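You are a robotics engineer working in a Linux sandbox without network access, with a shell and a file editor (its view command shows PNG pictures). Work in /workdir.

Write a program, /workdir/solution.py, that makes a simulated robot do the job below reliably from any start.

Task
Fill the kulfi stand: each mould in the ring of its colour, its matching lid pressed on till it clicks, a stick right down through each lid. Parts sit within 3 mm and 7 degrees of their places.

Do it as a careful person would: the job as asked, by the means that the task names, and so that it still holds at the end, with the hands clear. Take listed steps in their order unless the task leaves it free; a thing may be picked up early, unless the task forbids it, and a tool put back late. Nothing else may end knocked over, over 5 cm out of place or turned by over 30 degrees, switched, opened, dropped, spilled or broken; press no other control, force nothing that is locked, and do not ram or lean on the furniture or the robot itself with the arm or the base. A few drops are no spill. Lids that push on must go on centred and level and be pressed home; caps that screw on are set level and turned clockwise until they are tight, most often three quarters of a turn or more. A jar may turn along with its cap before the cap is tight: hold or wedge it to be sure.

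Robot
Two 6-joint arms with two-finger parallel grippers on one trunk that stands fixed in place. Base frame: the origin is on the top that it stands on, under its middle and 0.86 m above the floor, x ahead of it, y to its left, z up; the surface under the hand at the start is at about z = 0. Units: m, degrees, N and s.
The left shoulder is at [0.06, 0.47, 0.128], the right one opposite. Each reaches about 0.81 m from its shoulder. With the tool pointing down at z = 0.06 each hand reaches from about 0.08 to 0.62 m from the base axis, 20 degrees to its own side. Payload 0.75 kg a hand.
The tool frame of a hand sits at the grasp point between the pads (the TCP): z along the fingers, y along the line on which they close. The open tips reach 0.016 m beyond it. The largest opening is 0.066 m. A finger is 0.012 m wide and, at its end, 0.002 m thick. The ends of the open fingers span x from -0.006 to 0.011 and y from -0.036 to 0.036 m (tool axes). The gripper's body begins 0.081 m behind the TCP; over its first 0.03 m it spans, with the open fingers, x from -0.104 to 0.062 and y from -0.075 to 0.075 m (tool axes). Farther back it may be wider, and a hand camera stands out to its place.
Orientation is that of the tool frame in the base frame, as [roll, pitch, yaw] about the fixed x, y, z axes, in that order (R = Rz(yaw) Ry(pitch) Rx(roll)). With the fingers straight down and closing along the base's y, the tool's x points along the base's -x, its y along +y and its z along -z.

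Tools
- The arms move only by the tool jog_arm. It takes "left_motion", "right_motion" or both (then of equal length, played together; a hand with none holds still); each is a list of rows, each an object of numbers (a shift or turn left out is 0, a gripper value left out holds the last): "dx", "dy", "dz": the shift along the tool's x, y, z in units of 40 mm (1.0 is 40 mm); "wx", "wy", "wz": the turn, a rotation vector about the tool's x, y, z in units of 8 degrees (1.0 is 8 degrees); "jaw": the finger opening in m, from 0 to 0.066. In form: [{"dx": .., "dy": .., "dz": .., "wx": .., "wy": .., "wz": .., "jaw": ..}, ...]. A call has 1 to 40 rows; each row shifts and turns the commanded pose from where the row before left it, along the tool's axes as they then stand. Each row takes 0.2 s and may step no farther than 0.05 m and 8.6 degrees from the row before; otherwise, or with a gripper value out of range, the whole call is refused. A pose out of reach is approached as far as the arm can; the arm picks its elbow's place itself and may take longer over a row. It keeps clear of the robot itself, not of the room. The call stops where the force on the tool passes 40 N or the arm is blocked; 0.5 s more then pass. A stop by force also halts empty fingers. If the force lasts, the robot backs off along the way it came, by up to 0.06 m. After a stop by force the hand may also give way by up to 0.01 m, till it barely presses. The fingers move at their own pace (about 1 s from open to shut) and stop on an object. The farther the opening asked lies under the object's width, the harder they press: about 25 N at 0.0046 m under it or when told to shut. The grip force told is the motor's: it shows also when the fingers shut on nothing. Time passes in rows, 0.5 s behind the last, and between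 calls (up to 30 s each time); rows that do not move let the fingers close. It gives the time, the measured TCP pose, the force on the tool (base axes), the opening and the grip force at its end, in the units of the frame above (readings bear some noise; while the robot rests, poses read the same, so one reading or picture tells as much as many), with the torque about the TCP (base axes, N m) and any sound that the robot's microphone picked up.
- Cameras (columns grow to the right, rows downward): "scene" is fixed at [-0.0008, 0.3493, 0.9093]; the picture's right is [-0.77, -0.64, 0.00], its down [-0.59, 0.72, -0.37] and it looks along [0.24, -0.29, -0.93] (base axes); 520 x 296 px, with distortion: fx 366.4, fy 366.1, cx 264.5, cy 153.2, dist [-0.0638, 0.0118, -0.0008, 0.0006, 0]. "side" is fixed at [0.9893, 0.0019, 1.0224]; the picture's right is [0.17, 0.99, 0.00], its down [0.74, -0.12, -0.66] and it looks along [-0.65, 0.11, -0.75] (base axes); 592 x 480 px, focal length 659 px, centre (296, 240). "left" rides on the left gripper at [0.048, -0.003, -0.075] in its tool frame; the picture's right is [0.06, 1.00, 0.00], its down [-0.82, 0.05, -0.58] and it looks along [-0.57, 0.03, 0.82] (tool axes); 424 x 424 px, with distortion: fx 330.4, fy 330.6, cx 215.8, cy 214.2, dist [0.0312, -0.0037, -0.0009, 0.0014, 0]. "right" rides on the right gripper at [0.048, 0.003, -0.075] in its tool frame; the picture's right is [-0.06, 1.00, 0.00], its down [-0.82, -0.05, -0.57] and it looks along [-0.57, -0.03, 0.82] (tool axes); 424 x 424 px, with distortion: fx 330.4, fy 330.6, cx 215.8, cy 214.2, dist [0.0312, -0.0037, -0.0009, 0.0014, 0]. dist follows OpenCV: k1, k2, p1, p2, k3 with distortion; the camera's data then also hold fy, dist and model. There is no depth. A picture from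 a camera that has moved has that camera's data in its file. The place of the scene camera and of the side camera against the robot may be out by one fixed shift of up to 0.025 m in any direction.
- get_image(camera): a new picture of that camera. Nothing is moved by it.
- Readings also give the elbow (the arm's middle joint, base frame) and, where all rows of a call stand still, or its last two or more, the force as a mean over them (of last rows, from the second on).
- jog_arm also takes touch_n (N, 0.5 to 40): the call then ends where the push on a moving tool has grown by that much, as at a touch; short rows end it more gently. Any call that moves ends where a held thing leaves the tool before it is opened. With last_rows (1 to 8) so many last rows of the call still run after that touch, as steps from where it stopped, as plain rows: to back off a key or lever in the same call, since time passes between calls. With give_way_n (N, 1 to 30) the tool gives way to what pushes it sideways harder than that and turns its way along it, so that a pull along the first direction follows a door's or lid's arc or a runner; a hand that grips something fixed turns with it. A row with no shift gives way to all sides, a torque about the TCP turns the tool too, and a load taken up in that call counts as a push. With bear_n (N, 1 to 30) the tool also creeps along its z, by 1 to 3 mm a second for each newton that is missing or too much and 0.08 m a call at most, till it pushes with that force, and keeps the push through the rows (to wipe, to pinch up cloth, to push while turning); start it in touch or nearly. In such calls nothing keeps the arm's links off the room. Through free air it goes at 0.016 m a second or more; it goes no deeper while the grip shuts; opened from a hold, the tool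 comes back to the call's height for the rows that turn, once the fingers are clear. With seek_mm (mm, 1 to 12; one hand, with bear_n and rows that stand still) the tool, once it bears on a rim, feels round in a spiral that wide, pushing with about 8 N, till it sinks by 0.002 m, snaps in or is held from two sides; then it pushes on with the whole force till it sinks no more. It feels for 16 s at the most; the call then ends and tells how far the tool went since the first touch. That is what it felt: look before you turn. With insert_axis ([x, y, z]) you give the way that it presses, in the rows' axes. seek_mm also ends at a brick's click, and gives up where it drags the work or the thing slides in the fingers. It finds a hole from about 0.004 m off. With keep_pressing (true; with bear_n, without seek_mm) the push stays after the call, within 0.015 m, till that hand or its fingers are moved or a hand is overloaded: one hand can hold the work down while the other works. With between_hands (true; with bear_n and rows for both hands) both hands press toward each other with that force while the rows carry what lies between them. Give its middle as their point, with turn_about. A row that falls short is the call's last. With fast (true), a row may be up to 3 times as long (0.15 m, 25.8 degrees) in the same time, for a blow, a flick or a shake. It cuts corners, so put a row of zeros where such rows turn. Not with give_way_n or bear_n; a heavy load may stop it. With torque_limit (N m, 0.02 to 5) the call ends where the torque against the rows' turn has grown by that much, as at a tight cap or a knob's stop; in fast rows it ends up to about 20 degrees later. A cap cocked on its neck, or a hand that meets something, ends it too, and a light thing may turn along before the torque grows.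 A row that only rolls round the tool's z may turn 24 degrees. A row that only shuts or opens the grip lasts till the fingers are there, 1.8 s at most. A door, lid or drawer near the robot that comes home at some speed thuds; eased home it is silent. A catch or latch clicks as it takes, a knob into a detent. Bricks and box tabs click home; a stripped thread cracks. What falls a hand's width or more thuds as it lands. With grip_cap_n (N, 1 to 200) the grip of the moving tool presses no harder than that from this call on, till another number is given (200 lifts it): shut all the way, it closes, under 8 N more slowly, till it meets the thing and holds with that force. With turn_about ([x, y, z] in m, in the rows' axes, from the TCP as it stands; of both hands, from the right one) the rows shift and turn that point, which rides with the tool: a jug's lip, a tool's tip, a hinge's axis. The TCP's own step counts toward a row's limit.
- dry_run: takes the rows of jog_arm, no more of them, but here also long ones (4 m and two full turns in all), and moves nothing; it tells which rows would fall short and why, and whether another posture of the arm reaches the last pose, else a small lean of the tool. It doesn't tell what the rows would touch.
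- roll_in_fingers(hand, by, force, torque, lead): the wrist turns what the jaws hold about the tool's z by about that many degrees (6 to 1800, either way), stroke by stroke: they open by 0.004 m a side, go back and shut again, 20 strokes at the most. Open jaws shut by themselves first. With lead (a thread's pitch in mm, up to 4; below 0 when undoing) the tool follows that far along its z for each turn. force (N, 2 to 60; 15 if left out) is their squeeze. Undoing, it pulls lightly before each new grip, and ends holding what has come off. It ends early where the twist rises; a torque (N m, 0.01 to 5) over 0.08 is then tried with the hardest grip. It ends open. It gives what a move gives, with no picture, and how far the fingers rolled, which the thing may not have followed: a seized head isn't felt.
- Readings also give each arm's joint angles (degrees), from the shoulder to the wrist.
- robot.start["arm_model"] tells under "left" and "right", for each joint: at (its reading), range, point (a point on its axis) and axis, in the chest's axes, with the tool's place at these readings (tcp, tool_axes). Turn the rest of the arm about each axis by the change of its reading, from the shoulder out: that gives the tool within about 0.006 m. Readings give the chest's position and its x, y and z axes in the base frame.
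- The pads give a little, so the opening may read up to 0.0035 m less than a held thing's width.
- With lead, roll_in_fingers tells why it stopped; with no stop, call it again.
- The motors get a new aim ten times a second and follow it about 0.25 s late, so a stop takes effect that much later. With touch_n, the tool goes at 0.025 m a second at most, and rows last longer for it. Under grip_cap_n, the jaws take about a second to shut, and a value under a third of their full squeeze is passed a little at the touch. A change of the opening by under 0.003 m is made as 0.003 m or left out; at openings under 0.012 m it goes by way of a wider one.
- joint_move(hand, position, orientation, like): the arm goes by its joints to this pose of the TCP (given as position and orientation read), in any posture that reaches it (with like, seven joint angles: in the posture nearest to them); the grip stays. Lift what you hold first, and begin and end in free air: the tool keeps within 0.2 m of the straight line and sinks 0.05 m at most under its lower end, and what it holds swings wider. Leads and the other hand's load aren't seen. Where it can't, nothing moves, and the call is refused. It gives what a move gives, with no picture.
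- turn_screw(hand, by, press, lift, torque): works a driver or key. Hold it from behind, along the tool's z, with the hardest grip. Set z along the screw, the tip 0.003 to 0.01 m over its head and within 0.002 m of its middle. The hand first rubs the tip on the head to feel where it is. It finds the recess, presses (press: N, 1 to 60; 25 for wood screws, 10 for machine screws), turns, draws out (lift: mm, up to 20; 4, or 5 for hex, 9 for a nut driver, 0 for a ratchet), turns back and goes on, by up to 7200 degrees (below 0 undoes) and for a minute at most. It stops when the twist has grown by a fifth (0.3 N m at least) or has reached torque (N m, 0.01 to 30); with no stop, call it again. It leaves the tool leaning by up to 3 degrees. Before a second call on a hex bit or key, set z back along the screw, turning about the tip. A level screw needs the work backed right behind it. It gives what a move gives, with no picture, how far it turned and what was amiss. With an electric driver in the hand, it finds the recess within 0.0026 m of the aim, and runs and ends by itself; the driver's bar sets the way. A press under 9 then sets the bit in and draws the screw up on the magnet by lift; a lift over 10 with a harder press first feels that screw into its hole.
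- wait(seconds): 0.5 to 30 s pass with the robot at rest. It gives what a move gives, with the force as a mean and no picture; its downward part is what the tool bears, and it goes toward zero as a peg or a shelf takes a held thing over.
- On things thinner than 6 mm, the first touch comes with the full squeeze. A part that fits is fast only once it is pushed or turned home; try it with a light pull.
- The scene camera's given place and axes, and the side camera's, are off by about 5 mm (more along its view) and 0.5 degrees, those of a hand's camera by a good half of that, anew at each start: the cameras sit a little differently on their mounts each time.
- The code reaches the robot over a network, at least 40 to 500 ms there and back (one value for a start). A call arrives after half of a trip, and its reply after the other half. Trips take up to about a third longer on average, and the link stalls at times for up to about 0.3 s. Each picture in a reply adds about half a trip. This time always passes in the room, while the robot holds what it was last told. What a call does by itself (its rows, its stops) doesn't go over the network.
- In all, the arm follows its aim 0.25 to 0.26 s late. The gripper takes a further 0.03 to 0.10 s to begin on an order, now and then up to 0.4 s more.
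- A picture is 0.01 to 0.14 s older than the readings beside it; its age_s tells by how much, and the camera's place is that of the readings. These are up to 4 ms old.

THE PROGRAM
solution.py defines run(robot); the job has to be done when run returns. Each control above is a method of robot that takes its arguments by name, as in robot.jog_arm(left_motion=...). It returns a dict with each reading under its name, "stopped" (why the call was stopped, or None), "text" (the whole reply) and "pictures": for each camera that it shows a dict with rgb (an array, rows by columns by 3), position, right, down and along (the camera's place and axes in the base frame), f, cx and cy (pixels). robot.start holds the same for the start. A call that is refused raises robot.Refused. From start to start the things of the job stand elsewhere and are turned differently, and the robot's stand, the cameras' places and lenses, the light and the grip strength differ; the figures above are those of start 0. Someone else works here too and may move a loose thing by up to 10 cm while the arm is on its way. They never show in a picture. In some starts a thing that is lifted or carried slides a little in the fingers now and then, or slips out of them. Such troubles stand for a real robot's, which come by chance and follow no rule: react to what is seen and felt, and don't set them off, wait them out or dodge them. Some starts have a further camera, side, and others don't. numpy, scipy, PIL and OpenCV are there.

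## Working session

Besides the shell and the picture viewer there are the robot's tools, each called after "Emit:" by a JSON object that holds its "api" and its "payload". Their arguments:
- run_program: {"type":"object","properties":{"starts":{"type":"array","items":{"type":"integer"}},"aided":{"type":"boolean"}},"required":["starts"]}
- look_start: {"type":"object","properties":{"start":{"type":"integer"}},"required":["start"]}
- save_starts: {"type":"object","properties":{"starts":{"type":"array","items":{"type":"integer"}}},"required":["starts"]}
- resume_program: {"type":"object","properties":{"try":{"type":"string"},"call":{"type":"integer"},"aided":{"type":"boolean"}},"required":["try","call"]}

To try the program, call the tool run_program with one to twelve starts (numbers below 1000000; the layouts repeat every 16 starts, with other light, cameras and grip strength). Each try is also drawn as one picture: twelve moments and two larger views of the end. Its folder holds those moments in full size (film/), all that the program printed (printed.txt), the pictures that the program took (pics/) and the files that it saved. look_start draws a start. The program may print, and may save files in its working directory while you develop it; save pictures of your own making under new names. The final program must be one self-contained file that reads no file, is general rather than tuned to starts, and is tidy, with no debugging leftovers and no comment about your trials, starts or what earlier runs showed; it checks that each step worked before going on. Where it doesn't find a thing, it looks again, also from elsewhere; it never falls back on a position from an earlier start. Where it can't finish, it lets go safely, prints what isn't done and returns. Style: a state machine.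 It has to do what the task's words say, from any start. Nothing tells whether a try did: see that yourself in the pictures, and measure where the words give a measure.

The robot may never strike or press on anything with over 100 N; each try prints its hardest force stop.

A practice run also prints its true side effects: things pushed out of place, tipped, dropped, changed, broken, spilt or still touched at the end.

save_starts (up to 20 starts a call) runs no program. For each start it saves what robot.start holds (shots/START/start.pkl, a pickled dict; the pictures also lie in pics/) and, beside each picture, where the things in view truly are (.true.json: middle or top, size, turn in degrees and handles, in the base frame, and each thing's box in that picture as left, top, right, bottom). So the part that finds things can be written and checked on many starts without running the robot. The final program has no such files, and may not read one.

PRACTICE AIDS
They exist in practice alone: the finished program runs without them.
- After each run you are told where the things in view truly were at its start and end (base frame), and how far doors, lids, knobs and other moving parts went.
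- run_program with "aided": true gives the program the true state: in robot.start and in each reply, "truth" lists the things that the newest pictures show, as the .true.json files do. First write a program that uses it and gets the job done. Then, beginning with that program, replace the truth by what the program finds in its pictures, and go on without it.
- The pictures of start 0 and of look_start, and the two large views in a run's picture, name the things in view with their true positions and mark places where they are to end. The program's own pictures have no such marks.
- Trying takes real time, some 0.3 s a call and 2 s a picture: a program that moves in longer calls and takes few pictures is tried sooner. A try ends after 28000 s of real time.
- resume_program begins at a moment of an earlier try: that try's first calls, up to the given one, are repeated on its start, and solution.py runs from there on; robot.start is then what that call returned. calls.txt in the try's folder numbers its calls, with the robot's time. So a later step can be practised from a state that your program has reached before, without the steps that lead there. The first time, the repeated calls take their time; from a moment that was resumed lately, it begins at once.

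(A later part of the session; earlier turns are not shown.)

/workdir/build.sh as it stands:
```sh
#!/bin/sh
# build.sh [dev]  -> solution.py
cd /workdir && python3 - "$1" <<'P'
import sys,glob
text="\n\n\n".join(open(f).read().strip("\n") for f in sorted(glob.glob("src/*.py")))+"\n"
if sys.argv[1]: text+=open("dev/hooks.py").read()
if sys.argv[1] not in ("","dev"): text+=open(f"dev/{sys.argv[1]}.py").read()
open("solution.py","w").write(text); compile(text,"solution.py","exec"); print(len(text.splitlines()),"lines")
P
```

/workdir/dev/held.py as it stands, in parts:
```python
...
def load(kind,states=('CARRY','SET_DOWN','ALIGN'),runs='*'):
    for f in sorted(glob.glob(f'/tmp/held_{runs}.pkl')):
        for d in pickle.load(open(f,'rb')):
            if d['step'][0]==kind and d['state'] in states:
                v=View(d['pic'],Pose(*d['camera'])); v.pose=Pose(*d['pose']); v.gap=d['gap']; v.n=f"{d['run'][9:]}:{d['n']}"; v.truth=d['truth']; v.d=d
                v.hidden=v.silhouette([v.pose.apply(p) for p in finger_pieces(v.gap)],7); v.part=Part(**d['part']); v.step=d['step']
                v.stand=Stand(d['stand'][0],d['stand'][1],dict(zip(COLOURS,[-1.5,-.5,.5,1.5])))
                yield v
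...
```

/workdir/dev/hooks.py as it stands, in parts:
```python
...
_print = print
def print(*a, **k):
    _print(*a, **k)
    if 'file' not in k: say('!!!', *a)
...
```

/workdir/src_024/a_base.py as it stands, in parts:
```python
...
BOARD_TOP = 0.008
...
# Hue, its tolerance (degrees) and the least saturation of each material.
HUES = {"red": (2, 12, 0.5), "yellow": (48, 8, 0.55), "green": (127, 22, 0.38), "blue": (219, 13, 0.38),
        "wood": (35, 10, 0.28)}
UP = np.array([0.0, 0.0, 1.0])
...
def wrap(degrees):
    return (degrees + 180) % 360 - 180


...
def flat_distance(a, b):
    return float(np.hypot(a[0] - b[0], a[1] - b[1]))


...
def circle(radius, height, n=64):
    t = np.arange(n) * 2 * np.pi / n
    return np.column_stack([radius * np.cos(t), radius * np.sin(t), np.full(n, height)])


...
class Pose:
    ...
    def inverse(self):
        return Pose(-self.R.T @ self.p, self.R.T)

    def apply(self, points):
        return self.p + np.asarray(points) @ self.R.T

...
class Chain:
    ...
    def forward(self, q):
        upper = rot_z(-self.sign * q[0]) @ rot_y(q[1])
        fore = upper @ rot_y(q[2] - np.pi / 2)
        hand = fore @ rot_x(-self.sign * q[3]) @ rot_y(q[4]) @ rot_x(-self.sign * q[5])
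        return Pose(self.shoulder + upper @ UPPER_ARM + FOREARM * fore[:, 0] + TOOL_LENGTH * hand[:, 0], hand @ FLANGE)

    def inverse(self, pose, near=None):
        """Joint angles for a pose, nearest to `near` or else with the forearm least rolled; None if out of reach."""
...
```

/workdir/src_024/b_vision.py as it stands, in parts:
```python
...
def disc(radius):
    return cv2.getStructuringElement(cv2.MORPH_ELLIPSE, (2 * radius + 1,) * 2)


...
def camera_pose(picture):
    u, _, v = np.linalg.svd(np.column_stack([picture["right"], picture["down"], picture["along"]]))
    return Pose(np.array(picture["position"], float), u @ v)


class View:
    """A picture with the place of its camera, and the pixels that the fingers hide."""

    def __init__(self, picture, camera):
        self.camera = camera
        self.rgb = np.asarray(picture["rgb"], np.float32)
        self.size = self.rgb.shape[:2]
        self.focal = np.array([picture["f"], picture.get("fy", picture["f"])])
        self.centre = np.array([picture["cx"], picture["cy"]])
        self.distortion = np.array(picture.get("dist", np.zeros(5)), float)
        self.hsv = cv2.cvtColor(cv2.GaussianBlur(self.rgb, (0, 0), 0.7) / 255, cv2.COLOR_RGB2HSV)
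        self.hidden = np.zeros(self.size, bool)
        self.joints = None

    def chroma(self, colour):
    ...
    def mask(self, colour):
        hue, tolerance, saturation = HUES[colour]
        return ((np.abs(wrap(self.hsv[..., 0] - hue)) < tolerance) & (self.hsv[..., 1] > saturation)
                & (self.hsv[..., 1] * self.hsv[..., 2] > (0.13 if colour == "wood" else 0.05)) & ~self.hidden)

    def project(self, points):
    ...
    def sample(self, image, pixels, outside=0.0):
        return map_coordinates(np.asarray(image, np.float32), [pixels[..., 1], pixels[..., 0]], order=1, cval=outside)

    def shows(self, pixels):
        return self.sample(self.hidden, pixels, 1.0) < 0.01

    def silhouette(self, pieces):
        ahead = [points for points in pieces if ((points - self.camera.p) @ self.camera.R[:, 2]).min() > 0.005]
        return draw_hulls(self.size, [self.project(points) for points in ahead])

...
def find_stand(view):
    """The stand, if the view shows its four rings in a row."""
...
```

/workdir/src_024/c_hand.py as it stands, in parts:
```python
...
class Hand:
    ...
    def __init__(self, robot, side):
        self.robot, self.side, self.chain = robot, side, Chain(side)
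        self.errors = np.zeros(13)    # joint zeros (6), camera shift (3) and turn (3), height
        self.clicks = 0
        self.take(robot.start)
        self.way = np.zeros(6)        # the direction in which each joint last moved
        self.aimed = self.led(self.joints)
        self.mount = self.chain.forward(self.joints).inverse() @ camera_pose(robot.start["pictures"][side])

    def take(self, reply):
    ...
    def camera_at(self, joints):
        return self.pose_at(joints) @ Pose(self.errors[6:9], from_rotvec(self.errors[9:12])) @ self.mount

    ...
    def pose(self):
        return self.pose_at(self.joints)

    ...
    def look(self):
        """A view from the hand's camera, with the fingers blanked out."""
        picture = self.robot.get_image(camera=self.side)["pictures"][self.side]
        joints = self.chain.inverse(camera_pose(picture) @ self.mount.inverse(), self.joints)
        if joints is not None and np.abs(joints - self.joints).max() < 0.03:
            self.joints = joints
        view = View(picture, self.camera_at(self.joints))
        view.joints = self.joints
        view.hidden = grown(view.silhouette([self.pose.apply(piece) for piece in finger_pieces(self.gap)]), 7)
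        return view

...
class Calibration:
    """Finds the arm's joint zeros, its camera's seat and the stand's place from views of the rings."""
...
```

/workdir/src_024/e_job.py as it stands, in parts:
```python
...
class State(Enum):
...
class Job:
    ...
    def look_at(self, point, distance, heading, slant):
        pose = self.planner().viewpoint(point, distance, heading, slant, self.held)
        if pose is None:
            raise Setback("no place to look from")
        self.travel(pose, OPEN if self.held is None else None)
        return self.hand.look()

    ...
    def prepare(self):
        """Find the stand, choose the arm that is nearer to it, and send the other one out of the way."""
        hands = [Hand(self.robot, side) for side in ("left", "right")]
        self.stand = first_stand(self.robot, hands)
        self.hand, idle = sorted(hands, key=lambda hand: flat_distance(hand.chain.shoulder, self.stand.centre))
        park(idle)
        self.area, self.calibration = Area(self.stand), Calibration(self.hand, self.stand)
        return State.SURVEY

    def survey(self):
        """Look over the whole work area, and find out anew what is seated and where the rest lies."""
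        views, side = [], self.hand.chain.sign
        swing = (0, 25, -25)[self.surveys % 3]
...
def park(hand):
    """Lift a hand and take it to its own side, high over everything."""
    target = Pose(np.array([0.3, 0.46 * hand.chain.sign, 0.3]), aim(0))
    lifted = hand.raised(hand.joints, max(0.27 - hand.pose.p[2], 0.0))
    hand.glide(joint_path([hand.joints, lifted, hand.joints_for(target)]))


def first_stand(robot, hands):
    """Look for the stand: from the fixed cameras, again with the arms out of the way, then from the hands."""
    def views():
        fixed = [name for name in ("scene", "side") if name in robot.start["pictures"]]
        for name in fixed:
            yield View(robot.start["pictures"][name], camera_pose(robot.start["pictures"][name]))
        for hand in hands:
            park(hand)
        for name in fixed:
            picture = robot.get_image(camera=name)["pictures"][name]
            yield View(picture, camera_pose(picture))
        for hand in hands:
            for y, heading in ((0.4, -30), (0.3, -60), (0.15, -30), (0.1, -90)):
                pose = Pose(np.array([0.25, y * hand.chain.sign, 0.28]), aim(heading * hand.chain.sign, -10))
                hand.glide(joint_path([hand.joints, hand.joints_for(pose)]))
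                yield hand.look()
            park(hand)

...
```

View /tmp/m.png

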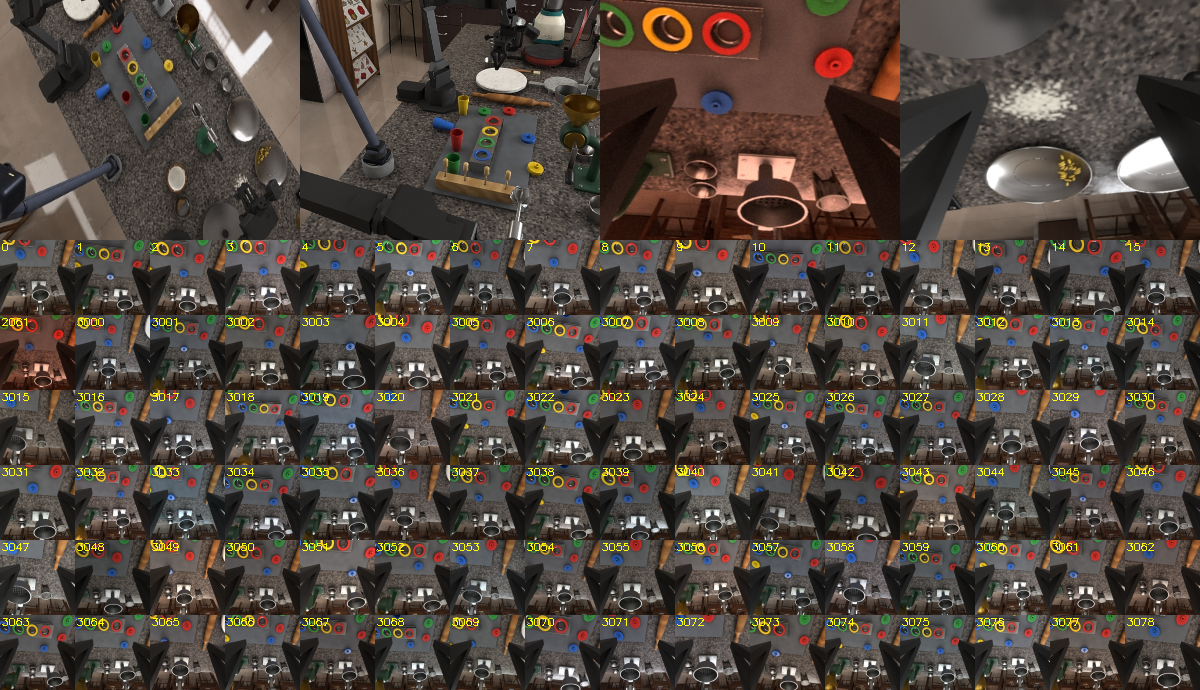

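```bash
cd /workdir && cat > dev/t_cam.py <<'P'
import sys,glob,pickle,json,numpy as np,cv2
sys.path.insert(0,'.'); import solution as S
from PIL import Image
pts=np.array([[x,.2+y,.008] for x in (.22,.25,.39,.42) for y in np.linspace(-.15,.15,16)])
for run in ('026_start2061','024_start1025'):
    out=[]
    for f in sorted(glob.glob(f'runs/{run}/pics/*_left.json'))[1:60:5]:
        p=json.load(open(f)); p['rgb']=np.asarray(Image.open(f[:-4]+'png'))[...,:3]; v=S.View(p,S.camera_pose(p)); px=v.project(pts); ok=v.shows(px)
        if ok.sum()>10: out.append(np.median([v.sample(v.rgb[...,k],px[ok]) for k in range(3)],axis=1).round().astype(int).tolist())
    print(run,out)
M={}
for d in glob.glob('shots/*'):
    st=pickle.load(open(d+'/start.pkl','rb'))
    for c,p in st['pictures'].items():
        im=np.float32(p['rgb']); g=im.mean(2)
        hp=np.abs(g-cv2.GaussianBlur(g,(0,0),1.5)); flat=cv2.blur(hp,(15,15))
        g1=np.hypot(*np.gradient(cv2.GaussianBlur(g,(0,0),.5))); g2=np.hypot(*np.gradient(cv2.GaussianBlur(g,(0,0),2.5)))
        top=g2>np.percentile(g2,98)
        M.setdefault(c,[]).append((int(d[6:]),np.median(g),np.percentile(flat,8),g1[top].mean()/g2[top].mean(),(im.max(2)>252).mean()*100))
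for c,a in M.items():
    a=np.array(a)
    for k,name in enumerate(('median','grain','sharp','clipped%'),1):
        o=np.argsort(a[:,k]); print(c,name,np.percentile(a[:,k],[0,5,50,95,100]).round(2),*( [a[o[:2],0].astype(int),a[o[-2:],0].astype(int)] if c=='left' else []))
P
python3 dev/t_cam.py
```

```text
026_start2061 [[95, 64, 54], [94, 63, 53], [58, 24, 19], [96, 65, 55], [94, 63, 53], [100, 66, 56], [100, 67, 56], [97, 66, 56], [105, 71, 60], [96, 65, 55], [93, 63, 52], [89, 58, 48]]
024_start1025 [[78, 77, 79], [83, 83, 85], [79, 77, 74], [69, 62, 51], [74, 76, 73], [78, 77, 77], [58, 80, 75], [67, 78, 78], [89, 77, 81]]
scene median [49.33 61.   74.17 88.42 99.  ]
scene grain [0.46 0.53 0.94 1.66 1.84]
scene sharp [1.62 1.66 1.79 1.97 2.15]
scene clipped% [0.   0.   0.09 1.73 2.77]
right median [55.33 57.33 69.   81.75 88.  ]
right grain [0.41 0.43 0.69 1.49 1.59]
right sharp [1.41 1.43 1.61 1.77 1.85]
right clipped% [0.   0.   0.48 2.04 3.24]
left median [57.67 60.67 70.17 83.42 88.67] [3048 3067] [3011    3]
left grain [0.41 0.45 0.84 1.44 1.53] [3018    1] [3059 3023]
left sharp [1.66 1.73 1.86 2.02 2.1 ] [3015 3044] [3031 3030]
left clipped% [0.   0.   0.29 1.74 2.28] [3055 3069] [3049 3004]
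side median [ 51.33  61.17  69.17  85.25 100.33]
side grain [0.52 0.56 0.94 1.76 1.88]
side sharp [1.79 1.84 2.01 2.26 2.33]
side clipped% [0.   0.01 0.2  1.25 4.1 ]
```

```bash
cd /workdir && python3 - <<'P'
def sub(f, a, b):
    s=open(f).read(); assert s.count(a)==1, (f, s.count(a), a); open(f,'w').write(s.replace(a,b))
A,B,C,D,E=['src/'+n for n in ('a_base.py','b_vision.py','c_hand.py','d_plan.py','e_job.py')]
sub(B,'''class View:
    """A picture with the place of its camera, and the pixels that the fingers hide."""

    def __init__(self, picture, camera):
        self.camera = camera
        self.rgb = np.asarray(picture["rgb"], np.float32)
''','''def grey_gains(pixels):
    """The factors for red, green and blue that turn the usual colour of these pixels grey."""
    usual = np.median(np.reshape(pixels, (-1, 3)), axis=0) + 1.0
    return usual.mean() / usual


class View:
    """A picture freed of its colour cast, with the place of its camera and the pixels that the fingers hide."""

    def __init__(self, picture, camera, gains):
        self.camera = camera
        raw = np.asarray(picture["rgb"], np.float32)
        self.rgb = raw * np.float32(gains)
        self.rgb = np.where(raw < 250, self.rgb, self.rgb.max(2, keepdims=True))    # a clipped channel was no weaker
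''')
sub(A,'"yellow": (48, 8, 0.55)','"yellow": (52, 12, 0.55)')
sub(C,'''        self.mount = self.chain.forward(self.joints).inverse() @ camera_pose(robot.start["pictures"][side])
''','''        picture = robot.start["pictures"][side]
        self.mount = self.chain.forward(self.joints).inverse() @ camera_pose(picture)
        self.gains = grey_gains(picture["rgb"])
''')
sub(C,"View(picture, self.camera_at(self.joints))","View(picture, self.camera_at(self.joints), self.gains)")
sub(E,'''        """Find the stand, choose the arm that is nearer to it, and send the other one out of the way."""''',
'''        """Find the stand, choose the nearer arm, park the other one, and balance the camera on the grey board."""''')
sub(E,'''Calibration(self.hand, self.stand)
        return State.SURVEY
''','''Calibration(self.hand, self.stand)
        view = self.look_at(self.area.pose.apply(0.04 * UP), 0.32, 0, 20)
        board = view.silhouette([self.area.pose.apply(circle(0.13, BOARD_TOP))]) & ~view.hidden
        self.hand.gains = self.hand.gains * grey_gains(view.rgb[board])
        return State.SURVEY
''')
sub(E,'''    def views():
        fixed = [name for name in ("scene", "side") if name in robot.start["pictures"]]
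        for name in fixed:
            yield View(robot.start["pictures"][name], camera_pose(robot.start["pictures"][name]))
        for hand in hands:
            park(hand)
        for name in fixed:
            picture = robot.get_image(camera=name)["pictures"][name]
            yield View(picture, camera_pose(picture))
''','''    def fixed_view(picture):
        return View(picture, camera_pose(picture), grey_gains(picture["rgb"]))

    def views():
        fixed = [name for name in ("scene", "side") if name in robot.start["pictures"]]
        for name in fixed:
            yield fixed_view(robot.start["pictures"][name])
        for hand in hands:
            park(hand)
        for name in fixed:
            yield fixed_view(robot.get_image(camera=name)["pictures"][name])
''')
P
./build.sh && cat > dev/t_stand.py <<'P'
import sys,glob,pickle,numpy as np,cv2
sys.path.insert(0,'.'); import solution as S
Y0={7:.15,14:.15,9:.25,10:.3}
casts={'none':(1,1,1),'warm':(1.25,.85,.72),'cold':(.72,.9,1.25),'green':(.85,1.2,.85)}
res={}
for d in glob.glob('shots/*'):
    n=int(d[6:]); st=pickle.load(open(d+'/start.pkl','rb'))
    for c in ('scene','side'):
        for name,g in casts.items():
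            if name!='none' and n%3: continue
            p=dict(st['pictures'][c]); p['rgb']=np.clip(p['rgb']*np.array(g),0,255).astype(np.uint8)
            for mode in ('raw','bal'):
                s=S.find_stand(S.View(p,S.camera_pose(p),1 if mode=='raw' else S.grey_gains(p['rgb'])))
                res.setdefault((c,name,mode),[]).append(np.nan if s is None else S.flat_distance(s.centre,(.32,Y0.get(n%16,.2))))
for k,v in res.items(): print(k,'found',np.isfinite(v).sum(),'of',len(v),'worst mm',round(np.nanmax(v+[0])*1000))
P
time python3 dev/t_stand.py
```

```text
1641 lines
('scene', 'none', 'raw') found 76 of 96 worst mm 34
('scene', 'none', 'bal') found 62 of 96 worst mm 34
('side', 'none', 'raw') found 83 of 96 worst mm 29
('side', 'none', 'bal') found 79 of 96 worst mm 30
('scene', 'warm', 'raw') found 0 of 34 worst mm 0
('scene', 'warm', 'bal') found 21 of 34 worst mm 30
('scene', 'cold', 'raw') found 0 of 34 worst mm 0
('scene', 'cold', 'bal') found 20 of 34 worst mm 30
('scene', 'green', 'raw') found 0 of 34 worst mm 0
('scene', 'green', 'bal') found 20 of 34 worst mm 30
('side', 'warm', 'raw') found 0 of 34 worst mm 0
('side', 'warm', 'bal') found 28 of 34 worst mm 29
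('side', 'cold', 'raw') found 1 of 34 worst mm 12
('side', 'cold', 'bal') found 27 of 34 worst mm 29
('side', 'green', 'raw') found 0 of 34 worst mm 0
('side', 'green', 'bal') found 27 of 34 worst mm 29
real	3m50.778s
user	3m12.500s
sys	0m36.758s
```

```bash
cd /workdir && python3 - <<'P'
def sub(f, a, b):
    s=open(f).read(); assert s.count(a)==1, (f, s.count(a), a); open(f,'w').write(s.replace(a,b))
E='src/e_job.py'
sub(E,'''    def fixed_view(picture):
        return View(picture, camera_pose(picture), grey_gains(picture["rgb"]))
''','''    def plain_and_balanced(picture):
        return [View(picture, camera_pose(picture), gains) for gains in (1.0, grey_gains(picture["rgb"]))]
''')
sub(E,'yield fixed_view(robot.start','yield from plain_and_balanced(robot.start')
sub(E,'yield fixed_view(robot.get_image','yield from plain_and_balanced(robot.get_image')
P
./build.sh && cat > dev/t_mask.py <<'P'
import sys,glob,json,numpy as np,cv2
sys.path.insert(0,'.'); import solution as S
from PIL import Image
run=sys.argv[1]
def load(n,g):
    f=f'runs/{run}/pics/{n}_left.json'; p=json.load(open(f)); p['rgb']=np.asarray(Image.open(f[:-4]+'png'))[...,:3]; return S.View(p,S.camera_pose(p),g)
g0=S.grey_gains(np.asarray(Image.open(f'runs/{run}/pics/000_left.png'))[...,:3])
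v=load('004',g0); board=v.silhouette([S.circle(.13,.008)+[.32,.2,0]]); g=g0*S.grey_gains(v.rgb[board]); print(g0,g)
top,bot=[],[]
for n in sys.argv[2:]:
    v=load(n,g); top.append(np.clip(v.rgb*1.2,0,255).astype(np.uint8)); m=np.zeros_like(top[-1])
    for c,col in dict(red=(255,0,0),yellow=(255,255,0),green=(0,255,0),blue=(0,90,255),wood=(200,140,100)).items(): m[v.mask(c)]=col
    bot.append(m)
cv2.imwrite('/tmp/m.png',cv2.resize(np.vstack([np.hstack(top),np.hstack(bot)])[...,::-1],None,fx=.6,fy=.6,interpolation=cv2.INTER_AREA))
P
python3 dev/t_mask.py 026_start2061 004 011 021 027 050
```

```text
1641 lines
[0.68627451 1.12179487 1.53508772] [0.73055286 1.13453317 1.43220212]
```

View /tmp/m.png

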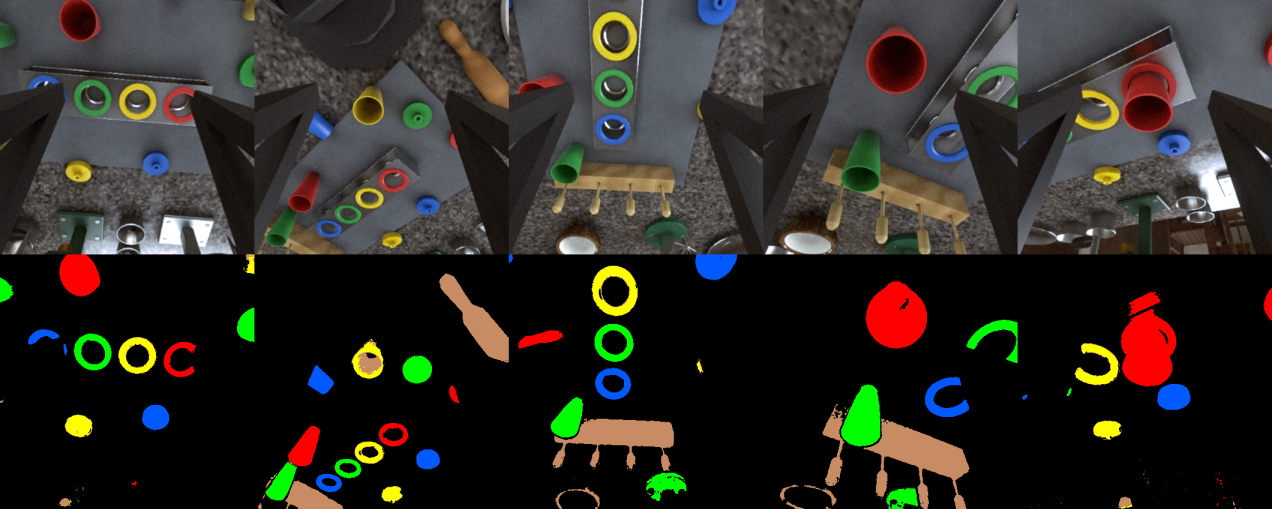

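```bash
cd /workdir && cat > dev/t_gain.py <<'P'
import sys,glob,json,numpy as np,cv2
sys.path.insert(0,'.'); import solution as S
from PIL import Image
Y0={7:.15,14:.15,9:.25,10:.3}
G=[];H={}
for run in sorted(glob.glob('runs/02[0246]_start*')):
    n=int(run.split('start')[1]); y0=Y0.get(n%16,.2); fs=sorted(glob.glob(run+'/pics/*_left.json'))
    def load(f,g):
        p=json.load(open(f)); p['rgb']=np.asarray(Image.open(f[:-4]+'png'))[...,:3]; return S.View(p,S.camera_pose(p),g)
    v=load(fs[1],1); board=v.silhouette([S.circle(.13,.008)+[.32,y0,0]]); board[150:,:90]=board[150:,-90:]=False
    g=S.grey_gains(v.rgb[board]); G.append(g)
    for mode,gg in (('raw',1),('bal',g)):
        if n==2061 and mode=='raw': continue
        vs=[load(f,gg) for f in fs[1:10:2]]
        for c in S.HUES:
            px=np.vstack([v.hsv[cv2.erode(np.uint8(v.mask(c)),S.disc(2))>0] for v in vs])
            H.setdefault((c,mode),[]).append([S.wrap(np.median(S.wrap(px[:,0]-S.HUES[c][0]))),np.median(px[:,1])])
print(len(G),'gains',np.percentile(G,[0,10,50,90,100],axis=0).round(2).T.tolist())
for k,a in sorted(H.items()): a=np.array(a); print(k,'hue off',np.percentile(a[:,0],[0,50,100]).round(1),'tol',S.HUES[k[0]][1],'sat',np.percentile(a[:,1],[0,50,100]).round(2),'min',S.HUES[k[0]][2])
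P
python3 dev/t_gain.py
```

```text
32 gains [[0.73, 0.96, 0.99, 1.02, 1.03], [0.98, 0.98, 0.99, 1.01, 1.11], [0.97, 0.98, 1.01, 1.05, 1.38]]
('blue', 'bal') hue off [-0.7 -0.   1.3] tol 13 sat [0.72 0.74 0.78] min 0.38
('blue', 'raw') hue off [-2.3 -0.5  0.8] tol 13 sat [0.7  0.74 0.78] min 0.38
('green', 'bal') hue off [-1.1  0.7  3.3] tol 22 sat [0.55 0.58 0.59] min 0.38
('green', 'raw') hue off [-3.8 -0.   2.9] tol 22 sat [0.54 0.58 0.6 ] min 0.38
('red', 'bal') hue off [-1.  -0.3  0.1] tol 12 sat [0.74 0.78 0.83] min 0.5
('red', 'raw') hue off [-1.  -0.1  0.8] tol 12 sat [0.74 0.78 0.83] min 0.5
('wood', 'bal') hue off [-4.2 -2.9 -1.2] tol 10 sat [0.49 0.52 0.58] min 0.28
('wood', 'raw') hue off [-4.5 -2.5  0.1] tol 10 sat [0.46 0.53 0.6 ] min 0.28
('yellow', 'bal') hue off [-6.  -4.8  0.8] tol 12 sat [0.78 0.83 0.84] min 0.55
('yellow', 'raw') hue off [-6.8 -5.1 -1.9] tol 12 sat [0.78 0.83 0.85] min 0.55
```

```bash
cd /workdir && python3 - <<'P'
import pickle
V={3023:((.72,.9,1.25),0),3015:((.85,1.2,.85),0),3048:((.65,.65,.65),1),3011:((1.4,1.4,1.4),0)}
m={tuple(round(float(x),4) for x in pickle.load(open(f'shots/{n}/start.pkl','rb'))['left_position']):v for n,v in V.items()}
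open('dev/casts.py','w').write(f'''
# ---- practice only: spoil the pictures with a cast or a wrong exposure
_CASTS = {m!r}
_run = run
def run(robot):
    here = np.array(robot.start['left_position'])
    gains, blind = next((v for k, v in _CASTS.items() if np.abs(here - k).max() < 0.001), ((1, 1, 1), 0))
    _print('INJECT', gains, blind)
    def spoil(reply):
        for name, p in reply.get('pictures', {{}}).items():
            p['rgb'] = np.clip(np.asarray(p['rgb']) * np.array(gains) * (not (blind and name in ('scene', 'side'))), 0, 255).astype(np.uint8)
        return reply
    class Spoilt:
        start = spoil(robot.start); Refused = robot.Refused
        def __getattr__(s, n): return lambda **k: spoil(getattr(robot, n)(**k))
    _run(Spoilt())
''')
P
./build.sh casts
```

```text
1750 lines
```

Emit:
{"api": "run_program", "payload": {"starts": [2061,3023,3015,3048,3011], "aided": true}}

```text
start 2061: the program ran to its end; ended at 832 s after 442 calls; force stops 0; side effects: none; picture: runs/031_start2061/film.png
truly, at the start (base frame, m): red kulfi mould middle [0.22, 0.155, 0.046], turned -90.0 degrees; kulfi stick middle [0.236, -0.024, 0.062], turned -90.0 degrees; yellow kulfi mould middle [0.183, 0.385, 0.046], turned 65.0 degrees; kulfi stick middle [0.296, -0.024, 0.062], turned -90.0 degrees; green kulfi mould middle [0.245, 0.026, 0.046], turned 2.0 degrees; kulfi stick middle [0.356, -0.024, 0.062], turned -90.0 degrees; blue kulfi mould middle [0.137, 0.272, 0.018], turned -94.0 degrees; kulfi stick middle [0.416, -0.024, 0.062], turned -90.0 degrees; red mould lid middle [0.36, 0.447, 0.02], turned -176.0 degrees; yellow mould lid middle [0.492, 0.13, 0.016], turned -116.0 degrees; green mould lid middle [0.265,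 0.415, 0.02], turned -90.0 degrees; blue mould lid middle [0.453, 0.283, 0.02], turned -176.0 degrees; spice box lid middle [0.3, -0.53, 0.072], turned -90.0 degrees; round spice box middle [0.3, -0.53, 0.028], turned -90.0 degrees; kulfi stand middle [0.32, 0.2, 0.032], turned -90.0 degrees; peanut meal bowl middle [0.2, -0.34, 0.019], turned -90.0 degrees
truly, at the end (base frame, m): red kulfi mould middle [0.32, 0.301, 0.055], turned -62.0 degrees; kulfi stick middle [0.32, 0.098, 0.08], turned -70.0 degrees; yellow kulfi mould middle [0.319, 0.233, 0.055], turned 33.0 degrees; kulfi stick middle [0.32, 0.165, 0.08], turned -66.0 degrees; green kulfi mould middle [0.32, 0.165, 0.055], turned 26.0 degrees; kulfi stick middle [0.319, 0.234, 0.08], turned -68.0 degrees; blue kulfi mould middle [0.32, 0.098, 0.055], turned 91.0 degrees; kulfi stick middle [0.321, 0.301, 0.08], turned -121.0 degrees; red mould lid middle [0.32, 0.301, 0.095], turned 150.0 degrees; yellow mould lid middle [0.319, 0.233, 0.095], turned 5.0 degrees; green mould lid middle [0.32, 0.165, 0.095], turned -110.0 degrees; blue mould lid middle [0.32, 0.098, 0.095], turned -15.0 degrees; spice box lid middle [0.3, -0.53, 0.072], turned -90.0 degrees; rolling pin middle [0.35, 0.535, 0.019], turned -90.0 degrees; round spice box middle [0.3, -0.53, 0.028], turned -90.0 degrees; peanut meal bowl middle [0.2, -0.34, 0.019], turned -90.0 degrees
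truly, parts that move: lime press lever turns from 0 (shut) to 100 (open) degrees: 100 at the start, 100 to 100 on the way, 100 at the end; coffee mill crank turns from 0 (shut) to 360 (open) degrees: 0 at the start, 0 to 0 on the way, 0 at the end; coconut scraper crank turns from 0 (shut) to 360 (open) degrees: 0 at the start, 0 to 0 on the way, 0 at the end
INJECT (1, 1, 1) 0
enter: the stick does not go in
The stand is filled.

start 3023: the program ran to its end; ended at 660 s after 359 calls; force stops 0; side effects: none; picture: runs/031_start3023/film.png
truly, at the start (base frame, m): red kulfi mould middle [0.22, 0.155, 0.046], turned -90.0 degrees; kulfi stick middle [0.236, -0.024, 0.062], turned -90.0 degrees; yellow kulfi mould middle [0.188, 0.341, 0.046], turned -137.0 degrees; kulfi stick middle [0.296, -0.024, 0.062], turned -90.0 degrees; green kulfi mould middle [0.181, 0.056, 0.046], turned 46.0 degrees; kulfi stick middle [0.356, -0.024, 0.062], turned -90.0 degrees; blue kulfi mould middle [0.136, 0.244, 0.019], turned 80.0 degrees; kulfi stick middle [0.416, -0.024, 0.062], turned -90.0 degrees; red mould lid middle [0.37, 0.397, 0.02], turned 165.0 degrees; yellow mould lid middle [0.491, 0.055, 0.016], turned -95.0 degrees; green mould lid middle [0.265, 0.415, 0.02], turned -90.0 degrees; blue mould lid middle [0.44, 0.309, 0.02], turned -128.0 degrees; spice box lid middle [0.3, -0.53, 0.072], turned -90.0 degrees; round spice box middle [0.3, -0.53, 0.028], turned -90.0 degrees; rolling pin middle [0.35, 0.535, 0.019], turned -90.0 degrees; peanut meal bowl middle [0.2, -0.34, 0.019], turned -90.0 degrees
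truly, at the end (base frame, m): red kulfi mould middle [0.32, 0.301, 0.055], turned -109.0 degrees; kulfi stick middle [0.321, 0.098, 0.08], turned -69.0 degrees; yellow kulfi mould middle [0.32, 0.234, 0.055], turned -149.0 degrees; kulfi stick middle [0.32, 0.166, 0.08], turned -76.0 degrees; green kulfi mould middle [0.32, 0.167, 0.055], turned 65.0 degrees; kulfi stick middle [0.32, 0.233, 0.08], turned -72.0 degrees; blue kulfi mould middle [0.321, 0.098, 0.055], turned -125.0 degrees; kulfi stick middle [0.321, 0.302, 0.08], turned 49.0 degrees; red mould lid middle [0.32, 0.301, 0.095], turned 150.0 degrees; yellow mould lid middle [0.32, 0.234, 0.095], turned 54.0 degrees; green mould lid middle [0.32, 0.167, 0.095], turned -145.0 degrees; blue mould lid middle [0.321, 0.098, 0.095], turned -36.0 degrees; spice box lid middle [0.3, -0.53, 0.072], turned -90.0 degrees; round spice box middle [0.3, -0.53, 0.028], turned -90.0 degrees; rolling pin middle [0.35, 0.535, 0.019], turned -90.0 degrees; peanut meal bowl middle [0.2, -0.34, 0.019], turned -90.0 degrees
truly, parts that move: lime press lever turns from 0 (shut) to 100 (open) degrees: 100 at the start, 100 to 100 on the way, 100 at the end; coffee mill crank turns from 0 (shut) to 360 (open) degrees: 0 at the start, 0 to 0 on the way, 0 at the end; coconut scraper crank turns from 0 (shut) to 360 (open) degrees: 0 at the start, 0 to 0 on the way, 0 at the end
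INJECT (0.72, 0.9, 1.25) 0
grip: the red mould is no longer there
The stand is filled.

start 3015: the program ran to its end; ended at 1193 s after 577 calls; force stops 0; side effects: none; picture: runs/031_start3015/film.png
truly, at the start (base frame, m): red kulfi mould middle [0.12, 0.07, 0.018], turned 85.0 degrees; kulfi stick middle [0.236, -0.074, 0.062], turned -90.0 degrees; yellow kulfi mould middle [0.12, 0.344, 0.018], turned 83.0 degrees; kulfi stick middle [0.296, -0.074, 0.062], turned -90.0 degrees; green kulfi mould middle [0.188, -0.046, 0.046], turned 9.0 degrees; kulfi stick middle [0.356, -0.074, 0.062], turned -90.0 degrees; blue kulfi mould middle [0.208, 0.219, 0.046], turned -147.0 degrees; kulfi stick middle [0.416, -0.075, 0.062], turned -90.0 degrees; red mould lid middle [0.355, 0.365, 0.02], turned -90.0 degrees; yellow mould lid middle [0.45, 0.038, 0.02], turned -159.0 degrees; green mould lid middle [0.265, 0.365, 0.02], turned -90.0 degrees; blue mould lid middle [0.438, 0.268, 0.02], turned -173.0 degrees; coconut scraper crank middle [0.46, -0.227, 0.11], turned to 0.0 degrees (shut 0.0, open 360.0); lime press lever middle [0.655, 0.33, 0.307], turned to 100.0 degrees (shut 0.0, open 100.0); coffee mill crank middle [0.58, -0.01, 0.114], turned to 0.0 degrees (shut 0.0, open 360.0); rolling pin middle [0.35, 0.485, 0.019], turned -90.0 degrees
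truly, at the end (base frame, m): red kulfi mould middle [0.32, 0.252, 0.055], turned -116.0 degrees; kulfi stick middle [0.32, 0.048, 0.08], turned 69.0 degrees; yellow kulfi mould middle [0.32, 0.183, 0.055], turned -116.0 degrees; kulfi stick middle [0.319, 0.116, 0.08], turned -82.0 degrees; green kulfi mould middle [0.319, 0.116, 0.055], turned 11.0 degrees; kulfi stick middle [0.32, 0.184, 0.08], turned 67.0 degrees; blue kulfi mould middle [0.32, 0.048, 0.055], turned -152.0 degrees; kulfi stick middle [0.32, 0.252, 0.08], turned -126.0 degrees; red mould lid middle [0.32, 0.252, 0.095], turned -113.0 degrees; yellow mould lid middle [0.32, 0.183, 0.095], turned -52.0 degrees; green mould lid middle [0.319, 0.116, 0.095], turned -131.0 degrees; blue mould lid middle [0.32, 0.048, 0.095], turned -14.0 degrees; spice box lid middle [0.3, -0.58, 0.072], turned -90.0 degrees; rolling pin middle [0.35, 0.485, 0.019], turned -90.0 degrees; round spice box middle [0.3, -0.58, 0.028], turned -90.0 degrees; peanut meal bowl middle [0.2, -0.39, 0.019], turned -90.0 degrees
truly, parts that move: coconut scraper crank turns from 0 (shut) to 360 (open) degrees: 0 at the start, 0 to 0 on the way, 0 at the end; lime press lever turns from 0 (shut) to 100 (open) degrees: 100 at the start, 100 to 100 on the way, 100 at the end; coffee mill crank turns from 0 (shut) to 360 (open) degrees: 0 at the start, 0 to 0 on the way, 0 at the end
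INJECT (0.85, 1.2, 0.85) 0
enter: the stick has been pushed aside
enter: the stick has been pushed aside
enter: the stick has been pushed aside
The stand is filled.

start 3048: the program ran to its end; ended at 940 s after 499 calls; force stops 0; side effects: none; picture: runs/031_start3048/film.png
truly, at the start (base frame, m): red kulfi mould middle [0.191, 0.151, 0.046], turned 57.0 degrees; kulfi stick middle [0.236, -0.024, 0.062], turned -90.0 degrees; yellow kulfi mould middle [0.115, 0.339, 0.019], turned -22.0 degrees; kulfi stick middle [0.296, -0.024, 0.062], turned -90.0 degrees; green kulfi mould middle [0.203, 0.079, 0.046], turned 76.0 degrees; kulfi stick middle [0.356, -0.024, 0.062], turned -90.0 degrees; blue kulfi mould middle [0.13, 0.248, 0.018], turned -93.0 degrees; kulfi stick middle [0.416, -0.025, 0.062], turned -90.0 degrees; red mould lid middle [0.352, 0.39, 0.02], turned 92.0 degrees; yellow mould lid middle [0.464, 0.075, 0.02], turned -42.0 degrees; green mould lid middle [0.265, 0.415, 0.02], turned -90.0 degrees; blue mould lid middle [0.445, 0.368, 0.02], turned 101.0 degrees; spice box lid middle [0.3, -0.53, 0.072], turned -90.0 degrees; round spice box middle [0.3, -0.53, 0.028], turned -90.0 degrees; kulfi stand middle [0.32, 0.2, 0.032], turned -90.0 degrees; rolling pin middle [0.35, 0.535, 0.019], turned -90.0 degrees
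truly, at the end (base frame, m): red kulfi mould middle [0.32, 0.301, 0.055], turned 89.0 degrees; kulfi stick middle [0.233, -0.026, 0.062], turned -63.0 degrees; yellow kulfi mould middle [0.319, 0.233, 0.055], turned -143.0 degrees; kulfi stick middle [0.296, -0.024, 0.062], turned -90.0 degrees; green kulfi mould middle [0.319, 0.166, 0.055], turned 96.0 degrees; kulfi stick middle [0.356, -0.024, 0.062], turned -90.0 degrees; blue kulfi mould middle [0.32, 0.098, 0.055], turned 90.0 degrees; kulfi stick middle [0.415, -0.026, 0.062], turned -90.0 degrees; red mould lid middle [0.32, 0.301, 0.095], turned 122.0 degrees; yellow mould lid middle [0.319, 0.233, 0.095], turned 55.0 degrees; green mould lid middle [0.319, 0.166, 0.095], turned -118.0 degrees; blue mould lid middle [0.32, 0.098, 0.095], turned -98.0 degrees; spice box lid middle [0.3, -0.53, 0.072], turned -90.0 degrees; rolling pin middle [0.35, 0.535, 0.019], turned -90.0 degrees; round spice box middle [0.3, -0.53, 0.028], turned -90.0 degrees; peanut meal bowl middle [0.2, -0.34, 0.019], turned -90.0 degrees
truly, parts that move: lime press lever turns from 0 (shut) to 100 (open) degrees: 100 at the start, 100 to 100 on the way, 100 at the end; coffee mill crank turns from 0 (shut) to 360 (open) degrees: 0 at the start, 0 to 0 on the way, 0 at the end; coconut scraper crank turns from 0 (shut) to 360 (open) degrees: 0 at the start, 0 to 0 on the way, 0 at the end
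INJECT (0.65, 0.65, 0.65) 1
grip: something is in the way of the yellow mould
Not done: the stick at the blue ring, the stick at the green ring, the stick at the yellow ring, the stick at the red ring

start 3011: the program ran to its end; ended at 886 s after 501 calls; force stops 0; side effects: none; picture: runs/031_start3011/film.png
truly, at the start (base frame, m): red kulfi mould middle [0.209, 0.131, 0.046], turned -54.0 degrees; kulfi stick middle [0.236, -0.024, 0.062], turned -90.0 degrees; yellow kulfi mould middle [0.126, 0.294, 0.019], turned 60.0 degrees; kulfi stick middle [0.296, -0.024, 0.062], turned -90.0 degrees; green kulfi mould middle [0.177, 0.008, 0.046], turned 102.0 degrees; kulfi stick middle [0.356, -0.024, 0.062], turned -90.0 degrees; blue kulfi mould middle [0.138, 0.222, 0.019], turned 91.0 degrees; kulfi stick middle [0.416, -0.025, 0.062], turned -90.0 degrees; red mould lid middle [0.375, 0.424, 0.02], turned 70.0 degrees; yellow mould lid middle [0.438, 0.041, 0.02], turned -117.0 degrees; green mould lid middle [0.265, 0.415, 0.02], turned -90.0 degrees; blue mould lid middle [0.461, 0.327, 0.02], turned 70.0 degrees; coconut scraper crank middle [0.46, -0.177, 0.11], turned to 0.0 degrees (shut 0.0, open 360.0); lime press lever middle [0.655, 0.38, 0.307], turned to 100.0 degrees (shut 0.0, open 100.0); coffee mill crank middle [0.58, 0.04, 0.114], turned to 0.0 degrees (shut 0.0, open 360.0); rolling pin middle [0.35, 0.535, 0.019], turned -90.0 degrees
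truly, at the end (base frame, m): red kulfi mould middle [0.321, 0.301, 0.055], turned -10.0 degrees; kulfi stick middle [0.321, 0.166, 0.08], turned -55.0 degrees; yellow kulfi mould middle [0.319, 0.233, 0.055], turned -154.0 degrees; kulfi stick middle [0.32, 0.097, 0.08], turned -65.0 degrees; green kulfi mould middle [0.321, 0.165, 0.055], turned 117.0 degrees; kulfi stick middle [0.319, 0.233, 0.08], turned -64.0 degrees; blue kulfi mould middle [0.32, 0.097, 0.055], turned -82.0 degrees; kulfi stick middle [0.321, 0.301, 0.08], turned -121.0 degrees; red mould lid middle [0.321, 0.301, 0.095], turned 50.0 degrees; yellow mould lid middle [0.319, 0.233, 0.095], turned -112.0 degrees; green mould lid middle [0.321, 0.165, 0.095], turned -161.0 degrees; blue mould lid middle [0.32, 0.097, 0.095], turned -130.0 degrees; spice box lid middle [0.3, -0.53, 0.072], turned -90.0 degrees; rolling pin middle [0.35, 0.535, 0.019], turned -90.0 degrees; round spice box middle [0.3, -0.53, 0.028], turned -90.0 degrees; peanut meal bowl middle [0.2, -0.34, 0.019], turned -90.0 degrees
truly, parts that move: coconut scraper crank turns from 0 (shut) to 360 (open) degrees: 0 at the start, 0 to 0 on the way, 0 at the end; lime press lever turns from 0 (shut) to 100 (open) degrees: 100 at the start, 100 to 100 on the way, 100 at the end; coffee mill crank turns from 0 (shut) to 360 (open) degrees: 0 at the start, 0 to 0 on the way, 0 at the end; third top prep drawer slides from 0 (shut) to 290 (open) mm: 0 at the start, 0 to 0 on the way, 0 at the end
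INJECT (1.4, 1.4, 1.4) 0
set_down: the red lid does not go down
The stand is filled.
```

```bash
cd /workdir && rm -rf src_031 && cp -r src src_031 && echo "== 3048"; grep -n "loose stick" runs/031_start3048/log.txt | head -5 | cut -c1-150; grep -B7 "!!! grip" runs/031_start3048/log.txt | cut -c1-170; echo "== 3015"; grep -E "held stick|!!!" runs/031_start3015/log.txt | cut -c1-190 | grep -B3 -A1 '!!! enter' | head -24; echo "== 2061"; grep -B9 "!!! enter" runs/031_start2061/log.txt | cut -c1-190; echo "== 3011"; grep -B14 -A3 "!!! set" runs/031_start3011/log.txt | cut -c1-190
```

```text
== 3048
136  232     fit yellow mould mid [225.3  53.9  27.2] ax [-28.3 -49.5   6.2] moved [ 0.2  0.2 -0.4] seen 0.82 q 0.96 | err [0.4 0.3 1.2] tilt 84/85
136  232 TAKE ('mould', 'yellow') 2
137  234      mv 5 [219.6  20.7  73.7] hd 62 ln 28 lead [-13.2  -1.9   2.9] F [ 5.1 -2.7  4.6] gap 66.0 q 
138  234     still True [88.2 95.5  1.2]
139  236      mv 5 [218.5  24.4  50.7] hd 61 ln 29 lead [-10.6  -0.3   3.6] F [ 5.6 -6.9 10.3] gap 66.0 q 
140  238    # jog_arm {'stopped': "stopped in row 5 (left hand): the force on the tool changed by as much as was asked; the commanded pose now lies on the row's line, as 
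140  238     lowered: miss [ 5.5 -9.6 14.1] F [ 1.1  2.1 -2.2]
140  238 !!! grip: something is in the way of the yellow mould
== 3015
438  903     held stick mid [311.3  43.8 186.7] ax [ 0.1  0.4 57.3] lean -9.8 slid [-0.2  0.5 -0.6] seen 0.52 q 0.83 n39 | err [ 0.3 -0.9 -0.3] tilt 0/1
440  906     held stick mid [310.1  45.1 171.2] ax [ 0.2  0.2 57.3] lean -9.9 slid [-0.2  0.5 -0.6] seen 0.55 q 0.84 n39 | err [ 0.1 -0.6  0.2] tilt 0/1
445  913     held stick mid [312.3  41.7 141.1] ax [-3.5  5.1 57. ] lean -3.7 slid [1.1 0.2 0.5] seen 0.38 q 0.94 n9 | err [ 2.3 -3.  -0.9] tilt 6/0
445  913 !!! enter: the stick has been pushed aside
448  917     held stick mid [309.5  47.3 186.8] ax [ 3.3 -4.2 57.1] lean -9.5 slid [0.3 0.3 0.2] seen 0.54 q 0.80 n39 | err [ 0.4 -0.4 -1.2] tilt 5/6
450  920     held stick mid [312.6  43.5 165.3] ax [ 0.5 -0.4 57.3] lean -10.1 slid [-1.3  0.4  4.7] seen 0.54 q 0.83 n39 | err [ 1.6 -2.2 -4.7] tilt 1/1
453  924     held stick mid [314.1  41.3 146.7] ax [-6.9  8.4 56.3] lean 0.7 slid [1.8 0.4 0.4] seen 0.36 q 0.92 n39 | err [ 4.1 -4.4 -0.3] tilt 11/0
453  924 !!! enter: the stick has been pushed aside
456  930     held stick mid [307.8  48.3 186.7] ax [ 7.2 -6.8 56.4] lean -9.5 slid [0.3 0.4 0.8] seen 0.57 q 0.99 n3 | err [-0.2 -0.4 -1.3] tilt 10/10
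458  933     held stick mid [313.2  43.5 183.6] ax [ 0.7 -1.8 57.3] lean -11.1 slid [-3.   0.6  2.9] seen 0.55 q 0.88 n39 | err [ 1.1 -2.2 -3.4] tilt 2/1
460  936     held stick mid [309.8  46.6 172.6] ax [-0.5  1.1 57.3] lean -9.7 slid [-0.3  0.5 -0.5] seen 0.53 q 0.82 n39 | err [-0.3 -0.1 -0.4] tilt 1/1
465  944     held stick mid [312.2  42.5 141.4] ax [-3.3  5.4 57. ] lean -3.6 slid [1.2 0.3 0.5] seen 0.38 q 0.93 n39 | err [ 2.1 -3.2 -0.6] tilt 6/0
465  944 !!! enter: the stick has been pushed aside
468  950     held stick mid [215.3  51.4  88. ] ax [ 2.8 -5.5 57. ] lean -9.8 slid [0.3 0.5 0. ] seen 0.56 q 1.00 n3 | err [ 0.2  0.2 -1. ] tilt 6/6
== 2061
310  572     held stick mid [319.4 229.4 186.7] ax [-0.  -0.5 57.3] lean -15.0 slid [-0.1  0.6 -0.2] seen 0.64 q 0.94 n3 | err [ 1.6 -1.8 -0.3] tilt 1/1
310  572     fit yellow lid mid [319.2 228.2  96.6] ax [ 0.6  0.3 57.3] moved [ 0.2 -0.3  0. ] seen 0.52 q 0.65 | err [0.4 0.1 1.6] tilt 1/0
310  572 ENTER ('stick', 'yellow') 1
311  574      mv 3 [319.8 226.9 215.2] hd -45 ln 15 lead [-0.2  1.   5.5] F [ 2.5 -2.7  0.9] gap 12.6 q 
312  574     held stick mid [318.3 228.8 175. ] ax [-2.9  2.7 57.2] lean -11.1 slid [ 2.6  0.4 -4. ] seen 0.62 q 0.91 n39 | err [ 0.5 -1.3  3. ] tilt 4/1
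313  577      mv 3 [322.2 224.6 202.8] hd -45 ln 11 lead [ 2.7 -1.5  5.9] F [-2.7  2.3 -1.5] gap 12.6 q 
313  577     settled: miss [-0.7 -0.3 -0.2]
314  579    # jog_arm {'stopped': "stopped in row 4 (left hand): the force on the tool changed by as much as was asked; the commanded pose now lies on the row's line, as far along as the too
314  579     lowered: miss [ 1.  -1.  19.5] F [0.6 0.8 3.2]
314  579 !!! enter: the stick does not go in
== 3011
146  239     lowered: miss [-0.4 -0.9  1.2] F [0.8 0.1 2. ]
147  240      mv 1 [366.8 412.7  38.5] hd -12 ln 0 lead [ 1.3 -0.1  0.8] F [0.3 0.8 7.2] gap 14.8 q 
147  240 CARRY ('lid', 'red') 1
148  242      mv 5 [367.  412.4  78.7] hd -13 ln 0 lead [ 5.2 -1.8 10.3] F [ 1.3  0.3 -3.4] gap 14.8 q 
149  246      mv 15 [310.2 288.5 146.3] hd -30 ln -0 lead [0.2 0.2 0.1] F [ 0.6 -0.1  1.1] gap 14.8 q [36, -7, 114, -4, 70, 6]
150  246     held red lid mid [307.6 290.  128.3] ax [ 0.6 -0.2 57.3] lean -0.4 slid [0.3 0.1 0.3] seen 0.42 q 0.94 n3 | err [0.4 0.3 1.3] tilt 1/1
150  246 ENTER ('lid', 'red') 1
151  248      mv 3 [310.7 289.7 131.5] hd -30 ln 0 lead [1.1 0.4 0.1] F [ 0.3 -1.1  1.9] gap 14.8 q 
152  248     held red lid mid [308.2 291.4 114.1] ax [ 0.1  0.1 57.3] lean -0.3 slid [0.4 0.2 0.3] seen 0.38 q 0.94 n3 | err [-0.1  0.8  1.1] tilt 0/0
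153  249      mv 2 [311.2 289.4 124.5] hd -30 ln 0 lead [-0.1 -0.5  0.1] F [ 0.2 -1.3  1.8] gap 14.8 q 
153  249     settled: miss [ 0.5 -0.3  0.6]
153  249 SET_DOWN ('lid', 'red') 1
154  250    # jog_arm {'stopped': "stopped in row 4 (left hand): the force on the tool changed by as much as was asked; the commanded pose now lies on the row's line, as far along as the too
154  250     lowered: miss [0.7 0.3 8.8] F [-0.6 -0.4 -0.1]
154  250 !!! set_down: the red lid does not go down
154  250 RECOVER ('lid', 'red') 1
154  250 CARRY ('lid', 'red') 1
155  252      mv 2 [313.4 288.4 136.8] hd -30 ln 1 lead [ 0.9 -1.   6.8] F [ 0.4 -1.2 -3.7] gap 14.8 q 
```

```bash
cd /workdir && python3 - <<'P'
import sys,glob,json,numpy as np
sys.path.insert(0,'.'); import solution as S
from PIL import Image
Y0={7:.15,14:.15,9:.25,10:.3}; L=[]
for run in sorted(glob.glob('runs/02[0246]_start*')):
    n=int(run.split('start')[1]); f=sorted(glob.glob(run+'/pics/*_left.json'))[1]
    p=json.load(open(f)); p['rgb']=np.asarray(Image.open(f[:-4]+'png'))[...,:3]; v=S.View(p,S.camera_pose(p),1)
    board=v.silhouette([S.circle(.13,.008)+[.32,Y0.get(n%16,.2),0]]); board[150:,:90]=board[150:,-90:]=False
    L.append(np.median(v.rgb[board],axis=0).mean())
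print('board level',np.percentile(L,[0,10,50,90,100]).round())
P
grep -h "held stick" runs/020_start*/log.txt runs/031_start*/log.txt | python3 -c "
import sys,re,numpy as np
e=[abs(int(a)-int(b)) for a,b in re.findall(r'tilt (\d+)/(\d+)',sys.stdin.read())]; print('stick tilt errors',len(e),np.bincount(e))"
```

```text
board level [65. 68. 79. 88. 94.]
stick tilt errors 159 [91 60  3  1  0  1  2  0  0  0  0  1]
```

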